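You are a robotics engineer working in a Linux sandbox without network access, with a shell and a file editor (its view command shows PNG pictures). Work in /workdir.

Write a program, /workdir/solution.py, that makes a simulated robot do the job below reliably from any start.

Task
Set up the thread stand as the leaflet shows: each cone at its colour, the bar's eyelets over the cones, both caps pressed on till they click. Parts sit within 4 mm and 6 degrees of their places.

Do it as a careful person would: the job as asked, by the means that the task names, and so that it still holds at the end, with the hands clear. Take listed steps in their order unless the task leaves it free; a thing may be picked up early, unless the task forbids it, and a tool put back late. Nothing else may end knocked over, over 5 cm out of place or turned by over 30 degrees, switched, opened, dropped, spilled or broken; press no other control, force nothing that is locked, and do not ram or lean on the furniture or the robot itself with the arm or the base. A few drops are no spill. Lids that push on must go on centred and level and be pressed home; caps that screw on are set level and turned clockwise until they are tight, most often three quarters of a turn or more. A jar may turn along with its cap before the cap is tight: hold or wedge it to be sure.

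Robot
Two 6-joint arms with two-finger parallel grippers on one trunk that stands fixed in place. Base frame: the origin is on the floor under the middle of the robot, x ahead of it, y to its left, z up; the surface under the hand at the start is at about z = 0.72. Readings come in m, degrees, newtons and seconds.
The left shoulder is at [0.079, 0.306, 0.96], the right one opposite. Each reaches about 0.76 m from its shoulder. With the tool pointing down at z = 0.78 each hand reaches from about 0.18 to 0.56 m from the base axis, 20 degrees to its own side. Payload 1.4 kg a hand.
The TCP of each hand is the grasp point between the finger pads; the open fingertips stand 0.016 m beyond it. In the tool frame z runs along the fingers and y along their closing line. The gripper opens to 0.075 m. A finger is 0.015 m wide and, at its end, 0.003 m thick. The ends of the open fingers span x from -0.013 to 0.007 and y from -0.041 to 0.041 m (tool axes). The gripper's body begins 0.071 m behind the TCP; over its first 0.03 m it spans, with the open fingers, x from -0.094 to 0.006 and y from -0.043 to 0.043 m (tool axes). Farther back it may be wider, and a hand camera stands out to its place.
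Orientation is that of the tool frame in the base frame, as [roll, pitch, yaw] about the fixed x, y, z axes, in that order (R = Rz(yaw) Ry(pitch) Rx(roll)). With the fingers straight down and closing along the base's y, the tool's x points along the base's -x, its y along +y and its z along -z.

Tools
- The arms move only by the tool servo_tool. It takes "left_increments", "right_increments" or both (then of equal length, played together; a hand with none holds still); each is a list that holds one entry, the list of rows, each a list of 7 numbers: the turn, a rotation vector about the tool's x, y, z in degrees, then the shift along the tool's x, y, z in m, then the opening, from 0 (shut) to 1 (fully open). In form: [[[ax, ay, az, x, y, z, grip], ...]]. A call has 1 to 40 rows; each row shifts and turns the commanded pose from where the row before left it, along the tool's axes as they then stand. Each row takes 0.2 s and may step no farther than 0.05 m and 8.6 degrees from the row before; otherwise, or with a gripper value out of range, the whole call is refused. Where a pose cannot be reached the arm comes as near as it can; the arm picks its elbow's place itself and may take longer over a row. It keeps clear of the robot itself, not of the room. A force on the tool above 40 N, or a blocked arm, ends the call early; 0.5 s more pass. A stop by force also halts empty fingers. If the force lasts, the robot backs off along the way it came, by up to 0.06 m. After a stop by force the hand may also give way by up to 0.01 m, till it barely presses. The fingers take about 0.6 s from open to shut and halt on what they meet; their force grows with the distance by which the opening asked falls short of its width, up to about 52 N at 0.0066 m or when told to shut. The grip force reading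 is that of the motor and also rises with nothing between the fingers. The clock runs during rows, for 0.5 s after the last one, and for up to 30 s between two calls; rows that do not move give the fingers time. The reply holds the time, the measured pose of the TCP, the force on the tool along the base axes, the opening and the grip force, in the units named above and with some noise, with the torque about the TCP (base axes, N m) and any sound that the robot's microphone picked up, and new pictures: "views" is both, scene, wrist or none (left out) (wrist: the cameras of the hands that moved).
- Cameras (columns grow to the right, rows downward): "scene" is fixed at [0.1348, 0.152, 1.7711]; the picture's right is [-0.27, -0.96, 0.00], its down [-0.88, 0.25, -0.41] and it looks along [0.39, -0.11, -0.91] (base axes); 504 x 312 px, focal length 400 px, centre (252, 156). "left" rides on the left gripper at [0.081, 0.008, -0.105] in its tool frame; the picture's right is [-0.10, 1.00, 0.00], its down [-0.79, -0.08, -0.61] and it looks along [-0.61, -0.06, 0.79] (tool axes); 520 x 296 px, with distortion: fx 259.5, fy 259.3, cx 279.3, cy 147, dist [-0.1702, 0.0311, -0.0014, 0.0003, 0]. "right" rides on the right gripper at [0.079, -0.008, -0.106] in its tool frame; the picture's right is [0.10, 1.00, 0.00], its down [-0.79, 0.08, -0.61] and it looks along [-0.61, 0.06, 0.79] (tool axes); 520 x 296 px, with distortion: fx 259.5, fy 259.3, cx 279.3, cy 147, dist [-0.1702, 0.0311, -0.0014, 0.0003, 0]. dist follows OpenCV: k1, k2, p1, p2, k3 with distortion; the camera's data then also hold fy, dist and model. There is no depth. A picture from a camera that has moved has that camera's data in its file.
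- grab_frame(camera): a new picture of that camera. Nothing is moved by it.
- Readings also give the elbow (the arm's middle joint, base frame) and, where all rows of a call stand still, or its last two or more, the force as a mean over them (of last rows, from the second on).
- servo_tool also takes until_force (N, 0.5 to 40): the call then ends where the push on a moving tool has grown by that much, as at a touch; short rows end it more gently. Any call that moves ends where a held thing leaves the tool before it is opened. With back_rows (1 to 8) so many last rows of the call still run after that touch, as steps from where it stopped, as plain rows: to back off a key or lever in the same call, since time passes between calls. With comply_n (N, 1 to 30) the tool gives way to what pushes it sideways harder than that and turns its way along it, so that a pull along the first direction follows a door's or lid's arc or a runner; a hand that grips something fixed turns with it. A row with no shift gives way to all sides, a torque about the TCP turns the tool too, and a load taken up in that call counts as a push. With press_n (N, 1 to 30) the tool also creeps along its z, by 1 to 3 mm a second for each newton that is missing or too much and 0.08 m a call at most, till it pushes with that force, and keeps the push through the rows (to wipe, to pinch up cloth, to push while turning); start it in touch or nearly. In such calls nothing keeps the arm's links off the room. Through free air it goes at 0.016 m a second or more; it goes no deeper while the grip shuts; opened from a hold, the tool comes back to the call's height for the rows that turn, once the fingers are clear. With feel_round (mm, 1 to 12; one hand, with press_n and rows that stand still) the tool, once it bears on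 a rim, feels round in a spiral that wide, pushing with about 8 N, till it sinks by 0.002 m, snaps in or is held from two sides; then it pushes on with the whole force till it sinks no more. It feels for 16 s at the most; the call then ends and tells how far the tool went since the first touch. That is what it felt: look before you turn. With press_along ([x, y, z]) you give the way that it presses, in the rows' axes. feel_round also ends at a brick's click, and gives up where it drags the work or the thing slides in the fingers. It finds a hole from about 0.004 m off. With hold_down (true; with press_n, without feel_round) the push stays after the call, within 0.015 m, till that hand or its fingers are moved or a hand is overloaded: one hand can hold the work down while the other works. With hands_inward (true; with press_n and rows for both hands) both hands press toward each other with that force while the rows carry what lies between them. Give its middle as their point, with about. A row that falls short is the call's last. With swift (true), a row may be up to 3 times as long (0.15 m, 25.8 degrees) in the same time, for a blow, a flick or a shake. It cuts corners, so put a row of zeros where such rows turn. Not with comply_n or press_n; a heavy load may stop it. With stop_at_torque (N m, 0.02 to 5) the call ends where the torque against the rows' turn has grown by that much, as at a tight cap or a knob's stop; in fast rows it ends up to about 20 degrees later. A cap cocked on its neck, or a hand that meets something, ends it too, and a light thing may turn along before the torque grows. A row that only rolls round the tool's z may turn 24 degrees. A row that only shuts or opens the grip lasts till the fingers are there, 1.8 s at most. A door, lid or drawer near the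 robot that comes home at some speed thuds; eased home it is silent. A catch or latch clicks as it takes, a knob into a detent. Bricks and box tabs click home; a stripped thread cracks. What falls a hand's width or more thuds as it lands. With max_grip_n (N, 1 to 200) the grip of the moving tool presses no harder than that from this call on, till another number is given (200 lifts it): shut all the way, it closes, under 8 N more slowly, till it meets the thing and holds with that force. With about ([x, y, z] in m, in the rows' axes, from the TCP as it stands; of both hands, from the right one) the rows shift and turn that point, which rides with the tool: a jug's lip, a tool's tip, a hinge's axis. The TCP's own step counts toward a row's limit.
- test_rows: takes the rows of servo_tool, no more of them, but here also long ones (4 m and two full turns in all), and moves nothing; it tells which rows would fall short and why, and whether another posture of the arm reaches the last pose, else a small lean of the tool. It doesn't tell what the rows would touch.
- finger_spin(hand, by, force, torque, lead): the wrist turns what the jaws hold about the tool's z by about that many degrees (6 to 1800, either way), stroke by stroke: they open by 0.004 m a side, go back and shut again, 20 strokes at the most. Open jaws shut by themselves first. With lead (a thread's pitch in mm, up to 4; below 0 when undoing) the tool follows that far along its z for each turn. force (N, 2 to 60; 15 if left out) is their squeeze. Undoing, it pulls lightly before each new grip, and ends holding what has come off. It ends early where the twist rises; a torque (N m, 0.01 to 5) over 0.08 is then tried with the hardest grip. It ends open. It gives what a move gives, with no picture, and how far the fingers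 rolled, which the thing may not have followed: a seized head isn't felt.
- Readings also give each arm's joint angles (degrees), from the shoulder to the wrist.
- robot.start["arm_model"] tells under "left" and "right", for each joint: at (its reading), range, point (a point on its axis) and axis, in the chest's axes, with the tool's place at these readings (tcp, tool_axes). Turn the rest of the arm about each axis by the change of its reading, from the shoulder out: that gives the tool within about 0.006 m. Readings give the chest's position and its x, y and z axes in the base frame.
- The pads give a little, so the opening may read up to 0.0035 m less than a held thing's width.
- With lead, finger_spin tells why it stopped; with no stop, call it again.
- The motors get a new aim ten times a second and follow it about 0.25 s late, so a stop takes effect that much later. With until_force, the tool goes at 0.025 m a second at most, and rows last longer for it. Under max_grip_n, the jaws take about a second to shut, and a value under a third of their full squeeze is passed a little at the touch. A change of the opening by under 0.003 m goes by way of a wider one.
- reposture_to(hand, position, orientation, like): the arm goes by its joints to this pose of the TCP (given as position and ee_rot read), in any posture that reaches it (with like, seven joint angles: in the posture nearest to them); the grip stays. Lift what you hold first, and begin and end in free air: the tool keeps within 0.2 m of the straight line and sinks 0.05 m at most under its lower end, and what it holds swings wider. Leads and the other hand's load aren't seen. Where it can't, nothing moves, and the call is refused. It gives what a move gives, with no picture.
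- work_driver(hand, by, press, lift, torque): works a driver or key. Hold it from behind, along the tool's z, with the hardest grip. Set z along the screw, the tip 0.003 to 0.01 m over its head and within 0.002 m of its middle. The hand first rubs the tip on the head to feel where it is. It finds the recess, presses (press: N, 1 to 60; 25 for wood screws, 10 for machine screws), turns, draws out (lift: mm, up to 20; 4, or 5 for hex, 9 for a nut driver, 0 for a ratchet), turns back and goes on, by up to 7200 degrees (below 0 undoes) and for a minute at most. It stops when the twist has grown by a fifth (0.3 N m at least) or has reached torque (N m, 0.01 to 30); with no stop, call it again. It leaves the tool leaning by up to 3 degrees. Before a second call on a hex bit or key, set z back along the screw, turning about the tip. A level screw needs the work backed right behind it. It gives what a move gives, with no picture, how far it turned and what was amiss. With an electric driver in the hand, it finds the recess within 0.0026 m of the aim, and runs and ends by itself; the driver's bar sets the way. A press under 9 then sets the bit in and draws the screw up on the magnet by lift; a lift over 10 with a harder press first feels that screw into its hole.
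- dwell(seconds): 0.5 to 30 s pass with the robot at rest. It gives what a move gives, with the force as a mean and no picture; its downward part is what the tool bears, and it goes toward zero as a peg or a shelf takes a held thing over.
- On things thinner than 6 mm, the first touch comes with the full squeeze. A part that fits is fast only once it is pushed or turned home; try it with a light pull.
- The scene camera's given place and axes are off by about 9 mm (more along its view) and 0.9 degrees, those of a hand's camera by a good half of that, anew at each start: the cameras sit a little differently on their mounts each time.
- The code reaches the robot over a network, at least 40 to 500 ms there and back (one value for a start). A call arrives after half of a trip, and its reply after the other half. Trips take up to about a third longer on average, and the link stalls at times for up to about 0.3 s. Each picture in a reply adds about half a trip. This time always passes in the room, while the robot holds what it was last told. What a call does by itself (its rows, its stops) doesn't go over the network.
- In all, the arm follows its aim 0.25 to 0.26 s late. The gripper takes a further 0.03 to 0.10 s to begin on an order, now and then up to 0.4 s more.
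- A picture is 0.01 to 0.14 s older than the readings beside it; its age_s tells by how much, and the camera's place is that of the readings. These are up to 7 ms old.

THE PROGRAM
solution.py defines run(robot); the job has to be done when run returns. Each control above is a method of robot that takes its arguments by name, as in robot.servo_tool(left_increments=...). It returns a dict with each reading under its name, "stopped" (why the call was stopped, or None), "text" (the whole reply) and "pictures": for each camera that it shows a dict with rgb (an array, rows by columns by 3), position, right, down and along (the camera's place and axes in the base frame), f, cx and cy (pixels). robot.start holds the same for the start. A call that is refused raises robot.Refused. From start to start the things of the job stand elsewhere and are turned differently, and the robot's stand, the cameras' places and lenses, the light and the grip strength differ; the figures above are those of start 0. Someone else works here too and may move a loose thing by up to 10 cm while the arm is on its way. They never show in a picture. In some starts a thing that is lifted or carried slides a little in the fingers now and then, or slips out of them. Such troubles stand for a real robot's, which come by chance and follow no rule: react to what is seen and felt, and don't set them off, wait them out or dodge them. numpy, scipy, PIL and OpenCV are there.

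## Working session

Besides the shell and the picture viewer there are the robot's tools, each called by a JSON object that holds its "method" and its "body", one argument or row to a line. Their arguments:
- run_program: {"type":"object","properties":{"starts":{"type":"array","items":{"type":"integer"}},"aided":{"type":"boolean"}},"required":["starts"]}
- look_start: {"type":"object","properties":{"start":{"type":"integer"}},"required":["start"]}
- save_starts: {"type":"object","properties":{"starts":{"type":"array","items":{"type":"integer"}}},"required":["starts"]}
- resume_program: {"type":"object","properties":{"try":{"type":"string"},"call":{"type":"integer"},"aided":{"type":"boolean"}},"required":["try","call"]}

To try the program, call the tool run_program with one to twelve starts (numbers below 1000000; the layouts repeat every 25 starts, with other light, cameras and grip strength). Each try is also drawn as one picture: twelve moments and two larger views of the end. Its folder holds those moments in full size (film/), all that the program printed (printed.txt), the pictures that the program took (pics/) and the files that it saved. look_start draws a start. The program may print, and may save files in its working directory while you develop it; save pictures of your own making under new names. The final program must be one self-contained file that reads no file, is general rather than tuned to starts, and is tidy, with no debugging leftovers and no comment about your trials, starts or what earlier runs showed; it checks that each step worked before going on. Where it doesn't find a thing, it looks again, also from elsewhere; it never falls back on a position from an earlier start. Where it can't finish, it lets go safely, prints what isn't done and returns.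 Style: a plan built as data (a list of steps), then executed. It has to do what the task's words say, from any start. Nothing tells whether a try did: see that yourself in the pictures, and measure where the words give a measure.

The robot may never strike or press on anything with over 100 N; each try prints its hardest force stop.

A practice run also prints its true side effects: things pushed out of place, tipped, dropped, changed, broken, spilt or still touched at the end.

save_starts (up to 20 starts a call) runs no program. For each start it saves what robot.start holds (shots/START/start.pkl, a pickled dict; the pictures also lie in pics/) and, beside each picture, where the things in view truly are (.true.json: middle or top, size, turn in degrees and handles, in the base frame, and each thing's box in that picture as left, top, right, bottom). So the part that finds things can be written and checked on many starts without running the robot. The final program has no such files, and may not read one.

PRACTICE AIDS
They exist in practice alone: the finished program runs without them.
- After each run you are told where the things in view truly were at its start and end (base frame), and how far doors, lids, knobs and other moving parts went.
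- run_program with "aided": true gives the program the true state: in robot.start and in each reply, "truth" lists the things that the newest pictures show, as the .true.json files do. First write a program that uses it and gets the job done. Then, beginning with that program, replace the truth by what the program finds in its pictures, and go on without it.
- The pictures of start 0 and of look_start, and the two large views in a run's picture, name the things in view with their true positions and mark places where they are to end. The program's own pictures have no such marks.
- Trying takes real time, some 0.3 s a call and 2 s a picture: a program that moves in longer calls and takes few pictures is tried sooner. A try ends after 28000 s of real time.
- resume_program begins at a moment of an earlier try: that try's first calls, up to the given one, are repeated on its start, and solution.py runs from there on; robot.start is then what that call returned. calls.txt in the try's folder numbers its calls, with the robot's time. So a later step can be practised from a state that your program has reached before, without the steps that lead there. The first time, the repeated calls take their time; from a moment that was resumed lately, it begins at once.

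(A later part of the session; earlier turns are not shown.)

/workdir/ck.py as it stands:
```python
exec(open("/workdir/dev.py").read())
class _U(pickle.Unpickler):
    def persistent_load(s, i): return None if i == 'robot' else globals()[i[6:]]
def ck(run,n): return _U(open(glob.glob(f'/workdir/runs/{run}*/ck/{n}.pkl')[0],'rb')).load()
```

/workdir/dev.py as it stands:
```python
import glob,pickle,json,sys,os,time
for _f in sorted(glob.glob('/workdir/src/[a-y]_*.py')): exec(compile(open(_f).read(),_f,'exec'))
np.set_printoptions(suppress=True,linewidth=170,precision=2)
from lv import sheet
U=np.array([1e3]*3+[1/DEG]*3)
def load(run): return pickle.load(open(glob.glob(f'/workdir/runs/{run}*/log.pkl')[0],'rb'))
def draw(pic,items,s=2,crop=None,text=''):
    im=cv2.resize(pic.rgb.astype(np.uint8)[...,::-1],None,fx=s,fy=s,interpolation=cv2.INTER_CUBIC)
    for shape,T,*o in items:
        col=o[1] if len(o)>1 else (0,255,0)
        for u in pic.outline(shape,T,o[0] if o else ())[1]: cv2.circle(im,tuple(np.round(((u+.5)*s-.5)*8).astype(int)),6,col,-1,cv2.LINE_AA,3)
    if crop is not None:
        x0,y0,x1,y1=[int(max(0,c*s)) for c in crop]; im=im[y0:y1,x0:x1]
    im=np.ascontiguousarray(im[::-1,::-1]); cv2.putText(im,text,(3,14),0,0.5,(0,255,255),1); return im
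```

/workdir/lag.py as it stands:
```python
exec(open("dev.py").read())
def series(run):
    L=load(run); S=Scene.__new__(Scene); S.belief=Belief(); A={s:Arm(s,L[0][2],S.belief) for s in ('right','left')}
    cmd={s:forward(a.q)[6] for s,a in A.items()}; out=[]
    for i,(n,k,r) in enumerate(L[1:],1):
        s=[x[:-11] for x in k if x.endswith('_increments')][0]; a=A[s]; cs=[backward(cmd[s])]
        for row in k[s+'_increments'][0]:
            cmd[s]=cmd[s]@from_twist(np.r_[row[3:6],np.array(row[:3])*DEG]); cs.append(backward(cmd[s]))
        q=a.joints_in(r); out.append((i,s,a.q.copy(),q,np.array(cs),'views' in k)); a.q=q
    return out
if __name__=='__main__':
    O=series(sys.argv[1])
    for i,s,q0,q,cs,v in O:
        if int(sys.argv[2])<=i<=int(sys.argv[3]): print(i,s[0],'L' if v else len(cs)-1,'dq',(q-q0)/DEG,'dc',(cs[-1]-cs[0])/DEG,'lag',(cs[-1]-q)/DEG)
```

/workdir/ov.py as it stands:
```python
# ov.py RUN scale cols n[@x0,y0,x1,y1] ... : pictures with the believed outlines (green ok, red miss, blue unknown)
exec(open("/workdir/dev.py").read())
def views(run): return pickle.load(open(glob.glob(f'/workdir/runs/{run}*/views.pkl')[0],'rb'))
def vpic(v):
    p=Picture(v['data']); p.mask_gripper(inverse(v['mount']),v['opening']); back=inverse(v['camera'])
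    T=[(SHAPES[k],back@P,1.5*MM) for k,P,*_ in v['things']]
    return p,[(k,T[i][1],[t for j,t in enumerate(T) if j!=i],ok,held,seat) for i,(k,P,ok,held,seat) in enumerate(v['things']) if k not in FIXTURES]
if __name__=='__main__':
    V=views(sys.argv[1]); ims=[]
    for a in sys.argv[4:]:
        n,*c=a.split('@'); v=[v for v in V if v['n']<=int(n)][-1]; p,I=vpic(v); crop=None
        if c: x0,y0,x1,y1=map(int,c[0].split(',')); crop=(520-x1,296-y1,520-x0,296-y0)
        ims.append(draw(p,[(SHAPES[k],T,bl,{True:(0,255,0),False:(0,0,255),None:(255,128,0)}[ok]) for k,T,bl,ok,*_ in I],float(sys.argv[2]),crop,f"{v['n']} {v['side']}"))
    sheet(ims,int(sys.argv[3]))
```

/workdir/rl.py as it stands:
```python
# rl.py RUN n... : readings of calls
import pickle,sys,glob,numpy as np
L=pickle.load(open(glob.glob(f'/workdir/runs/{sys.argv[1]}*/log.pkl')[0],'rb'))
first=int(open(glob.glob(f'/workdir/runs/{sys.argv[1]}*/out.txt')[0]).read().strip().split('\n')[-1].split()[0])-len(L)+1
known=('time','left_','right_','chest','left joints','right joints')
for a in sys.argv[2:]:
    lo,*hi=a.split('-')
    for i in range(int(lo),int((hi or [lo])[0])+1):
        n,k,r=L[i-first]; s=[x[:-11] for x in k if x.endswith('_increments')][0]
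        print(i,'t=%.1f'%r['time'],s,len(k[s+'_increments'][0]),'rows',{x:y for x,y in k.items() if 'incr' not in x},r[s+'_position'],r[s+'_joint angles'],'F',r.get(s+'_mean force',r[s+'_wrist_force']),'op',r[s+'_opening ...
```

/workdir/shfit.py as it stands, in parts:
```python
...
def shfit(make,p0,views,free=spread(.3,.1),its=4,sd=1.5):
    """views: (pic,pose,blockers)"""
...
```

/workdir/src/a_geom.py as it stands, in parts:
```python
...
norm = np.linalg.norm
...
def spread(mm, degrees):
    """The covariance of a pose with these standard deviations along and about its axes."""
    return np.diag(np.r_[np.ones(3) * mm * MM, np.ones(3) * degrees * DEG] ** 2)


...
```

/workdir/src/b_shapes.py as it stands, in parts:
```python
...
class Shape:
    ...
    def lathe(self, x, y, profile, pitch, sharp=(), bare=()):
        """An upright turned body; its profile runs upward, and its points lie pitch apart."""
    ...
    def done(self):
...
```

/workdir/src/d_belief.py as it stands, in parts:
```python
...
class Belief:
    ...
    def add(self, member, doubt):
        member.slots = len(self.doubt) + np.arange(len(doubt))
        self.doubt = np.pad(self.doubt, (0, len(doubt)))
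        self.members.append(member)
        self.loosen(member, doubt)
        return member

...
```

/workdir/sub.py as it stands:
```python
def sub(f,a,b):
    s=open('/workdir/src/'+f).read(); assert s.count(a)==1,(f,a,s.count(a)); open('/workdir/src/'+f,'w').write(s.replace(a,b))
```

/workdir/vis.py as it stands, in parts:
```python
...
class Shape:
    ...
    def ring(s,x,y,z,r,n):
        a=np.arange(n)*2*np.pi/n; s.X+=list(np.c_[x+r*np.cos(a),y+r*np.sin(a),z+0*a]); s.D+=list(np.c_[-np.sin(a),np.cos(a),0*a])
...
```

View /workdir/runs/013_start25/film.png

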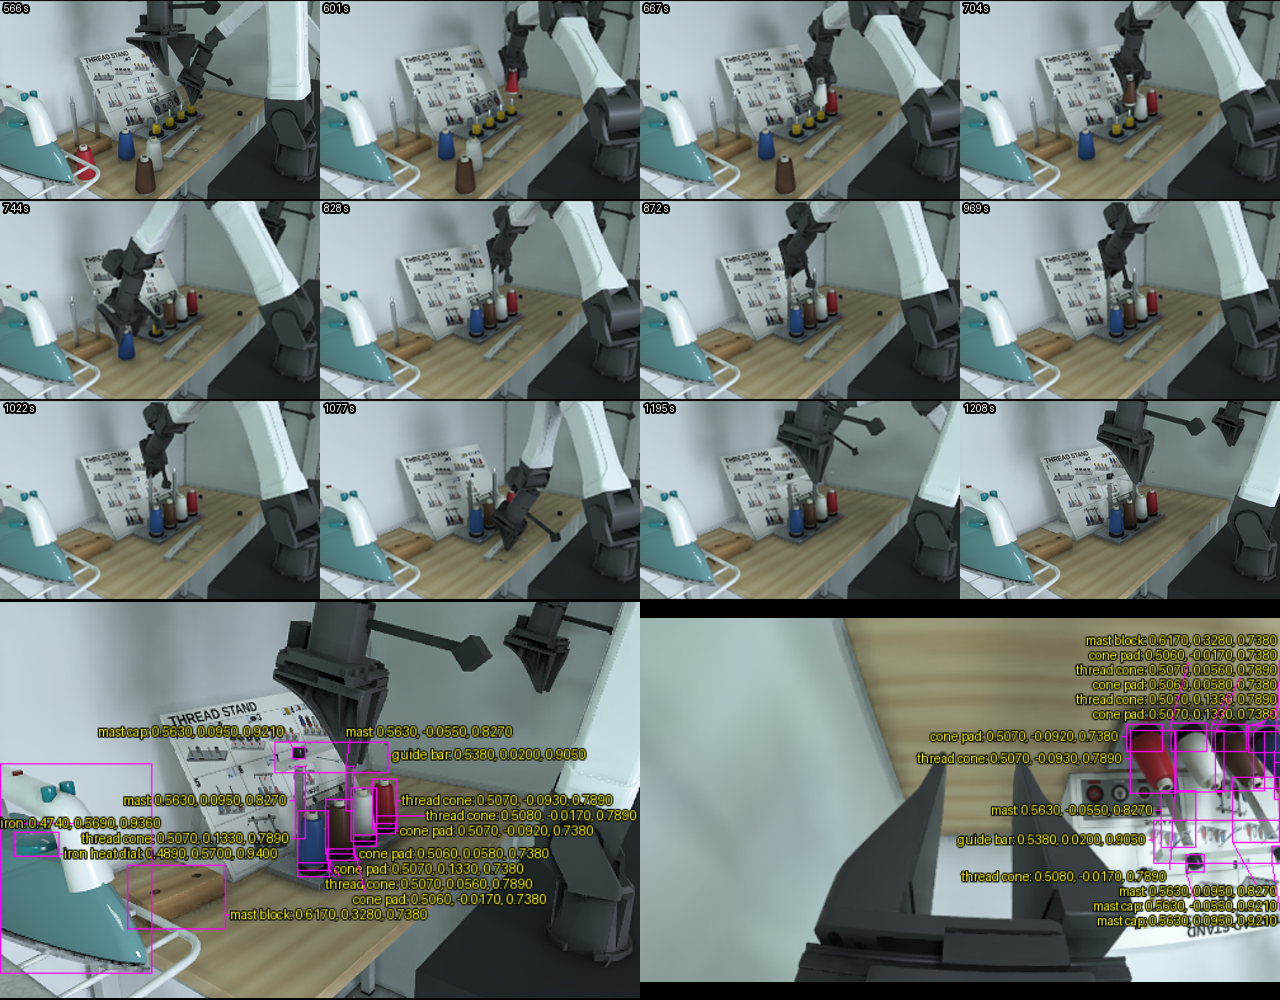

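```bash
cd /workdir && cp -r src src_v1 && cat runs/013_start25/out.txt | awk '$1>=355 && $1<=364' | cut -c1-150; python rl.py 013 478-484 497-502 | cut -c1-260; ls -la runs/013_start25; du -sh runs
```

```text
355 held True [-2.19 -0.15 -0.15 -0.31 -0.31 -0.34]
355 aim [-3.67 -6.61 18.2 ] 1.1 deg
356 aim [-0.16  2.37  5.44] 0.2 deg
357 held True [-2.11 -0.16 -0.22 -0.31 -0.24 -0.34]
357 aim [-0.24  1.91  5.61] 0.2 deg
358 aim [-0.09 -2.29  5.71] 0.0 deg
359 aim [-0.04 -1.73  4.65] 0.2 deg
360 aim [-1.18 -1.99  4.56] 0.2 deg
362 engage 1.6209180218019759 [ 7.57 -2.22 -1.62] [-1.4, -0.7, 3.2]
363 engage 2.2355792683078635 [ 7.92 -1.35 -2.24] [0.6, -0.4, 4.8]
364 aim [ 4.6   2.02 11.94] 0.8 deg
478 t=1151.5 right 1 rows {'views': 'wrist'} [0.5517, 0.0941, 0.9475] [38.8, 50.7, 0.0, 50.8, 29.2, 90.5, 1.0] F [2.37, 1.12, -0.87] op 0.0185 52.2 []
479 t=1154.0 right 7 rows {} [0.5526, 0.0948, 0.9395] [38.8, 50.3, 0.0, 53.7, 26.0, 90.7, 0.9] F [8.3, 5.1, 1.1] op 0.0185 52.0 []
480 t=1155.8 right 5 rows {} [0.552, 0.0951, 0.9387] [38.9, 49.7, 0.0, 55.3, 24.5, 90.7, 0.9] F [5.6, 4.8, 0.3] op 0.0185 51.9 []
481 t=1157.3 right 4 rows {} [0.553, 0.0923, 0.937] [38.6, 50.0, 0.0, 54.6, 25.4, 90.3, 0.8] F [-7.9, -5.1, -2.0] op 0.0185 52.3 []
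482 t=1159.3 right 2 rows {} [0.5527, 0.0937, 0.9381] [38.7, 50.0, 0.0, 54.6, 25.4, 90.4, 0.8] F [-0.01, -0.17, -0.37] op 0.0303 0.1 []
483 t=1162.1 right 10 rows {} [0.5423, 0.0829, 0.9658] [38.4, 45.6, 0.0, 55.8, 28.8, 90.0, 0.6] F [5.0, 5.1, -0.1] op 0.0303 0.1 []
484 t=1163.1 right 1 rows {'views': 'wrist'} [0.5424, 0.0828, 0.9658] [38.4, 45.6, 0.0, 55.8, 28.8, 90.0, 0.6] F [4.32, 4.59, 0.04] op 0.0303 0.1 []
497 t=1192.6 right 1 rows {'views': 'wrist'} [0.5572, -0.053, 0.9482] [26.9, 44.7, 0.0, 53.6, 47.6, 91.9, 0.6] F [7.67, 3.11, 1.64] op 0.0187 52.2 []
498 t=1195.3 right 8 rows {} [0.5557, -0.0514, 0.9392] [27.1, 41.7, 0.0, 61.7, 40.3, 92.1, 1.5] F [-1.5, -1.7, -1.6] op 0.0187 52.1 []
499 t=1196.9 right 4 rows {} [0.5574, -0.0554, 0.9351] [26.8, 42.4, 0.0, 61.1, 41.0, 92.4, 1.2] F [-8.1, -3.8, -2.0] op 0.0187 51.5 []
500 t=1199.0 right 2 rows {} [0.5574, -0.0543, 0.9359] [26.9, 42.4, 0.0, 61.0, 40.9, 92.3, 1.2] F [-0.31, -0.03, -0.47] op 0.0305 0.1 []
501 t=1201.8 right 10 rows {} [0.5474, -0.0579, 0.9674] [27.0, 40.2, 0.0, 57.5, 47.0, 92.4, 1.4] F [-0.5, -0.3, -3.1] op 0.0305 0.1 []
502 t=1202.8 right 1 rows {'views': 'wrist'} [0.5474, -0.0579, 0.9676] [27.0, 40.2, 0.0, 57.5, 47.0, 92.4, 1.4] F [-0.61, -0.11, -2.65] op 0.0305 0.0 []
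total 35000
drwxr-xr-x  3 agent agent     4096 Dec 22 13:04 .
drwxr-xr-x 19 agent agent     4096 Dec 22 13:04 ..
-rw-r--r--  1 agent agent    11523 Jan  1  1970 calls.txt
drwxr-xr-x  2 agent agent     4096 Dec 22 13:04 ck
-rw-r--r--  1 agent agent  1483657 Jan  1  1970 film.png
-rw-r--r--  1 agent agent  1117410 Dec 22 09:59 log.pkl
-rw-r--r--  1 agent agent    10125 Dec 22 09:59 out.txt
-rw-r--r--  1 agent agent        0 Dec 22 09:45 printed.txt
-rw-r--r--  1 agent agent    85625 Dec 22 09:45 solution.py
-rw-r--r--  1 agent agent 33111969 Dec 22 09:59 views.pkl
159M	runs
```

```bash
cd /workdir
python - <<'E'
import json,glob
f=sorted(glob.glob('/workdir/shots/*/pics/*scene*.true.json')+glob.glob('/workdir/shots/*/*scene*.true.json'))[0]
d=json.load(open(f)); seen=set()
for t in (d if isinstance(d,list) else d['things']):
    if t['name'] not in seen: seen.add(t['name']); print({k:v for k,v in t.items() if k!='box'})
E
python ov.py 013 2 3 355 476@130,60,390,296 497@130,60,390,296 ; ls -la v/a.png
```

```text
{'name': 'cone pad', 'centre': [0.54, -0.237, 0.724], 'size': [0.052, 0.049, 0.008], 'yaw': 31.0, 'tilt': 0, 'foot_top_z': [0.72, 0.728]}
{'name': 'cone holder', 'centre': [0.47, -0.268, 0.735], 'size': [0.028, 0.028, 0.03], 'yaw': 163.0, 'tilt': 0, 'foot_top_z': [0.72, 0.75]}
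{'name': 'thread cone', 'centre': [0.498, 0.286, 0.767], 'size': [0.051, 0.048, 0.094], 'yaw': 118.0, 'tilt': 0, 'foot_top_z': [0.72, 0.814]}
{'name': 'mast', 'centre': [0.622, 0.364, 0.817], 'size': [0.014, 0.014, 0.186], 'yaw': -7.0, 'tilt': 0, 'foot_top_z': [0.724, 0.91]}
{'name': 'guide bar', 'centre': [0.389, 0.1, 0.726], 'size': [0.25, 0.073, 0.012], 'yaw': -82.0, 'tilt': 0, 'foot_top_z': [0.72, 0.732]}
{'name': 'mast cap', 'centre': [0.36, -0.231, 0.728], 'size': [0.02, 0.02, 0.017], 'yaw': 17.0, 'tilt': 0, 'foot_top_z': [0.72, 0.737]}
-rw-r--r-- 1 agent agent 1298621 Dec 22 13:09 v/a.png
```

View /workdir/v/a.png

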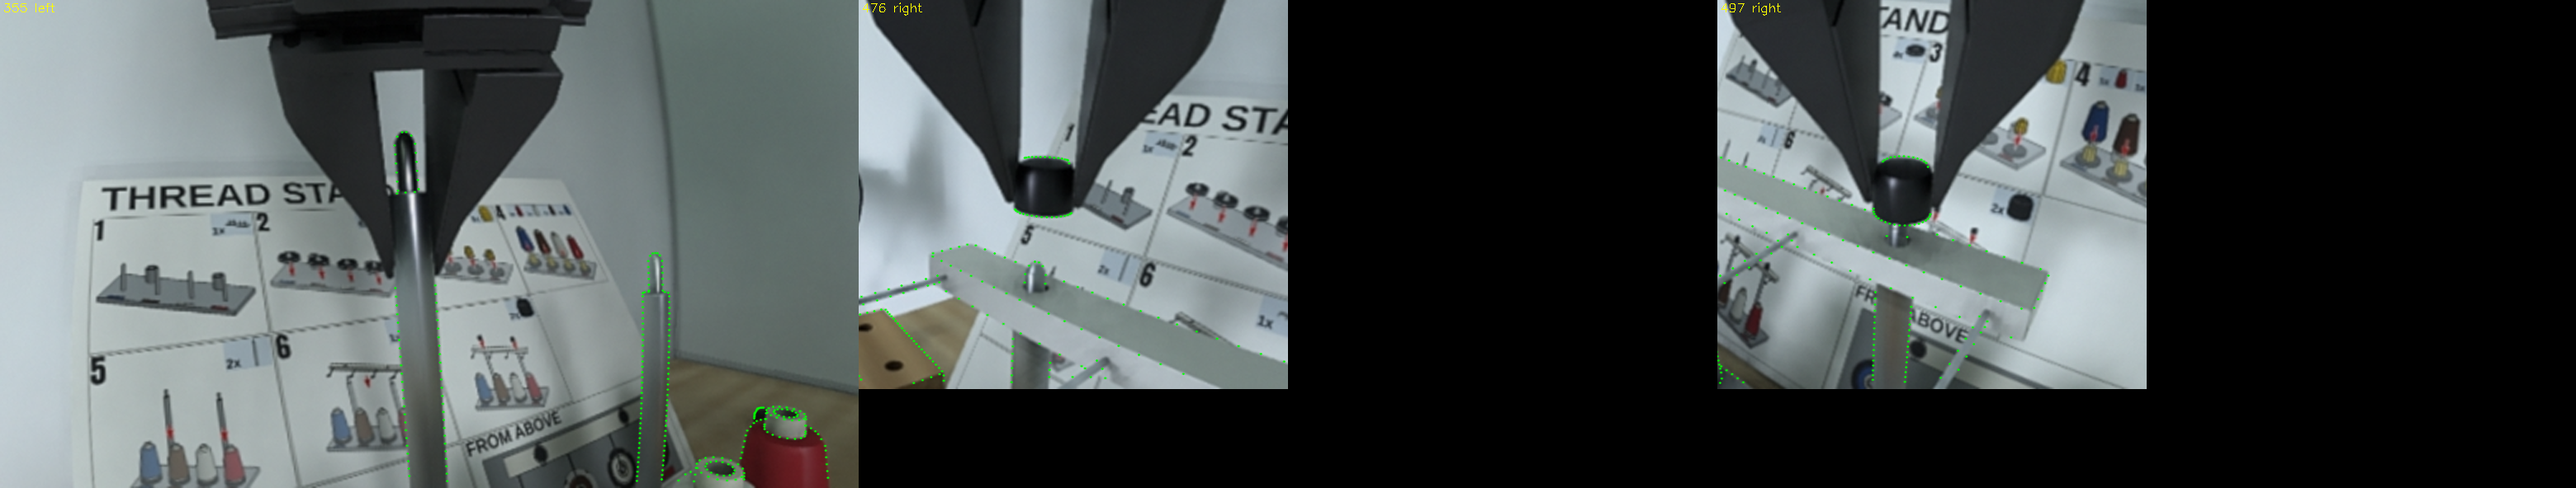

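```bash
cd /workdir && cat shfit.py | head -60; python - <<'E'
exec(open("/workdir/ov.py").read().split("if __name__")[0])
for run in ('011','013'):
    V=views(run); print(run,len(V))
E
```

```text
exec(open("dev.py").read())
from scipy.spatial import cKDTree
def shfit(make,p0,views,free=spread(.3,.1),its=4,sd=1.5):
    """views: (pic,pose,blockers)"""
    p=np.array(p0,float)
    for it in range(its):
        S=make(*p); Sp=[make(*(p+.02*e)) for e in np.eye(len(p))]; H=np.eye(len(p))/sd**2; g=H@(np.array(p0)-p); rs=[]
        w0=(1.3,.9,.7,.6,.6,.6)[it]
        for pic,T,bl in views:
            f=pic.fit(S,T,free,bl,slack=0); P,u,n=pic.outline(S,f.pose,bl)
            if len(P)<15 or f.score<.45: continue
            off,h=pic.steps_across(u,n,3); b=np.minimum(h/12,1)**2*np.sqrt(np.minimum(h/40,1))*np.exp(-.5*(off/w0)**2); t=b.sum(1); w=t/(t+.15)/.5**2; m=(b*off).sum(1)/(t+1e-9)
            Jp=[]
            for s in Sp:
                Q=s.edges(place_of(inverse(f.pose)))[0]; d,j=cKDTree(Q).query(P)
                Jp.append(np.where(d<1e-4,((pic.pixels(apply(f.pose,Q[j]))-u)*n).sum(1)/.02,0))
            Jp=np.array(Jp).T; Jx=pic.slopes(f.pose,P,n); Lx=np.linalg.inv(free+1e-14*np.eye(6)); A=(Jx.T*w)@Jx+Lx; Bm=(Jp.T*w)@Jx@np.linalg.inv(A)
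            H+=(Jp.T*w)@Jp-Bm@(Jx.T*w)@Jp; g+=(Jp.T*w)@m-Bm@((Jx.T*w)@m+Lx@to_twist(inverse(f.pose)@T)); rs.append((np.sqrt((w*m*m).sum()/w.sum()),f.score))
        p=p+np.linalg.solve(H,g)
    print(make.__name__,len(rs),np.mean(rs,0),dict(zip(make.__code__.co_varnames,[f'{a:.2f}({b:.2f})' for a,b in zip(p,np.sqrt(np.diag(np.linalg.inv(H))))]))); return p
def pad(r,h,hole):
    s=Shape(); s.lathe(0,0,[(r,0),(r,h)],2.5); s.ring((0,0,h),hole,10); return s.done()
def holder(r0,r1,z1,r2,z2,hole):
    s=Shape(); s.lathe(0,0,[(r0,0),(r1,z1),(r2,z2)],2,sharp=(2,)); s.ring((0,0,z2),hole,12); return s.done()
def cone(rf,zf,ra,rb,zb,rc,zc,rd,zd,re,rt,zt,hole):
    s=Shape(); s.lathe(0,0,[(rf,0),(rf,zf),(ra,zf),(rb,zb),(rc,zc),(rd,zd),(re,zd),(rt,zt)],3.5,sharp=(6,7)); s.ring((0,0,zt),hole,14); return s.done()
def mast(r,zs,rp,zp,rt,zt):
    s=Shape(); s.lathe(0,0,[(r,45),(r,zs),(rp,zs),(rp,zp),(rt,zt)],2,bare=(0,2,3)); return s.done()
def cap(r,z1,r2,z2):
    s=Shape(); s.lathe(0,0,[(r,0),(r,z1),(r2,z2)],1.6); return s.done()
def bar(w,l,h,hole,rr,zr,xe,re,he,hy):
    s=Shape(); s.box((-w,-l,0),(w,l,h)); s.rectangle(-w,w,-l,l,h,(5,40))
    for x in (-w,w): s.line((x,-l,0),(x,l,0),30,faces=[(x,0,0),-UP],sharp=False)
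    for y in (hy,-hy): s.ring((0,y,h),hole,14)
    for y in SPINDLES: s.rod((-12,y,zr),(-48,y,zr),rr,rr,7); s.lathe(-xe,y,[(re,zr-he),(re,zr+he)],4)
    return s.done()
def base(x0,x1,w,zt,lx,lw,lh,lz,sr,sz,tr,tz,kx,kr,kz,ki):
    s=Shape(); s.box((x0,-w,0),(x1,w,zt)); s.rectangle(x0,x1,-w,w,zt,(20,50))
    for y in SPINDLES:
        s.rectangle(lx-lw,lx+lw,y-lh,y+lh,zt+lz,(3,10)); s.lathe(0,y,[(sr,zt),(sr,sz),(tr,tz)],4,bare=(0,1))
    for y in SOCKETS: s.lathe(kx,y,[(kr,zt),(kr,kz)],4,sharp=(1,)); s.ring((kx,y,kz),ki,14)
    return s.done()
011 68
013 71
```

```bash
cd /workdir && cat > t16.py <<'E'
exec(open("/workdir/ov.py").read().split("if __name__")[0])
exec(open("shfit.py").read().split('\n',1)[1])
V=views('011')+views('013'); P=[vpic(v) for v in V]
def sel(kind,far=.3,table=True):
    return [(p,T,bl) for p,I in P for k,T,bl,ok,held,seat in I if kind in k and ok and norm(T[:3,3])<far and not held and (seat!=table or kind=='base')]
def cap2(r,r1,z1,r2,z2,r3,z3):
    s=Shape(); s.lathe(0,0,[(r,0),(r1,z1),(r2,z2),(r3,z3)],1.6); return s.done()
def cone2(r0,r1,z1,ra,za,rb,zb,rc,zc,re,rt,zt,hole):
    s=Shape(); s.lathe(0,0,[(r0,0),(r1,z1),(ra,za),(rb,zb),(rc,zc),(re,zc),(rt,zt)],3.5,sharp=(5,6)); s.ring((0,0,zt),hole,14); return s.done()
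free=spread(np.array([.4,.4,.15]),.1)
shfit(cap2,(9.5,9.5,12,8.5,15.5,6,17),sel('cap'),free)
shfit(pad,(25.8,7.6,5.1),sel('pad'),free)
shfit(holder,(13.5,12.85,20.3,9.9,29.9,4),sel('holder'),free)
shfit(cone2,(18.2,19.5,1,25.4,10.7,18.1,79.7,15.4,84.2,9.55,9.1,93.7,5.6),sel('cone'),free)
shfit(mast,(6.75,164.3,3.5,183,1.4,185.5),sel('mast',.35)+sel('mast',.35,False),spread(.4,.2))
shfit(bar,(11,125,11.6,3.9,1.3,6.1,56,6.15,.3,75),sel('bar'),free)
shfit(base,(-42.3,71.2,149.9,12,-34.6,4.4,17.9,.7,4,76.7,1.7,80.6,55.6,12.4,45.8,6.85),sel('base',.32),spread(.3,.05))
E
time python t16.py
```

```text
cap2 26 [0.16 0.87] {'r': '9.57(0.03)', 'r1': '9.69(0.04)', 'z1': '10.95(0.21)', 'r2': '8.58(0.07)', 'z2': '14.29(0.06)', 'r3': '5.23(0.95)', 'z3': '15.57(0.27)'}
pad 15 [0.23 0.83] {'r': '25.75(0.03)', 'h': '7.29(0.05)', 'hole': '5.71(0.05)'}
holder 49 [0.36 0.81] {'r0': '13.42(0.02)', 'r1': '12.81(0.02)', 'z1': '21.77(0.11)', 'r2': '9.75(0.01)', 'z2': '29.82(0.02)', 'hole': '4.33(0.02)'}
cone2 39 [0.34 0.8 ] {'r0': '18.48(0.05)', 'r1': '17.96(0.15)', 'z1': '-0.09(0.25)', 'ra': '25.42(0.02)', 'za': '10.85(0.08)', 'rb': '17.95(0.03)', 'zb': '80.73(0.10)', 'rc': '14.59(0.06)', 'zc': '84.50(0.04)', 're': '9.63(0.03)', 'rt': '8.91(0.02)', 'zt': '93.81(0.03)', 'hole': '5.85(0.03)'}
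mast 49 [0.24 0.82] {'r': '6.85(0.01)', 'zs': '164.42(0.08)', 'rp': '3.36(0.02)', 'zp': '182.99(0.31)', 'rt': '1.35(0.24)', 'zt': '185.50(0.10)'}
bar 26 [0.22 0.85] {'w': '11.05(0.01)', 'l': '125.09(0.07)', 'h': '11.51(0.04)', 'hole': '4.08(0.03)', 'rr': '0.87(0.02)', 'zr': '6.36(0.05)', 'xe': '55.97(0.07)', 're': '5.75(0.06)', 'he': '0.38(0.06)', 'hy': '74.98(0.05)'}
base 47 [0.35 0.8 ] {'x0': '-42.14(0.03)', 'x1': '70.84(0.05)', 'w': '149.49(0.03)', 'zt': '12.46(0.06)', 'lx': '-34.85(0.03)', 'lw': '4.46(0.01)', 'lh': '17.95(0.03)', 'lz': '0.71(0.04)', 'sr': '3.97(0.01)', 'sz': '77.57(0.14)', 'tr': '1.64(0.11)', 'tz': '80.70(0.09)', 'kx': '55.73(0.04)', 'kr': '12.40(0.01)', 'kz': '45.90(0.05)', 'ki': '6.83(0.03)'}
real	0m21.232s
user	0m20.675s
sys	0m0.562s
```

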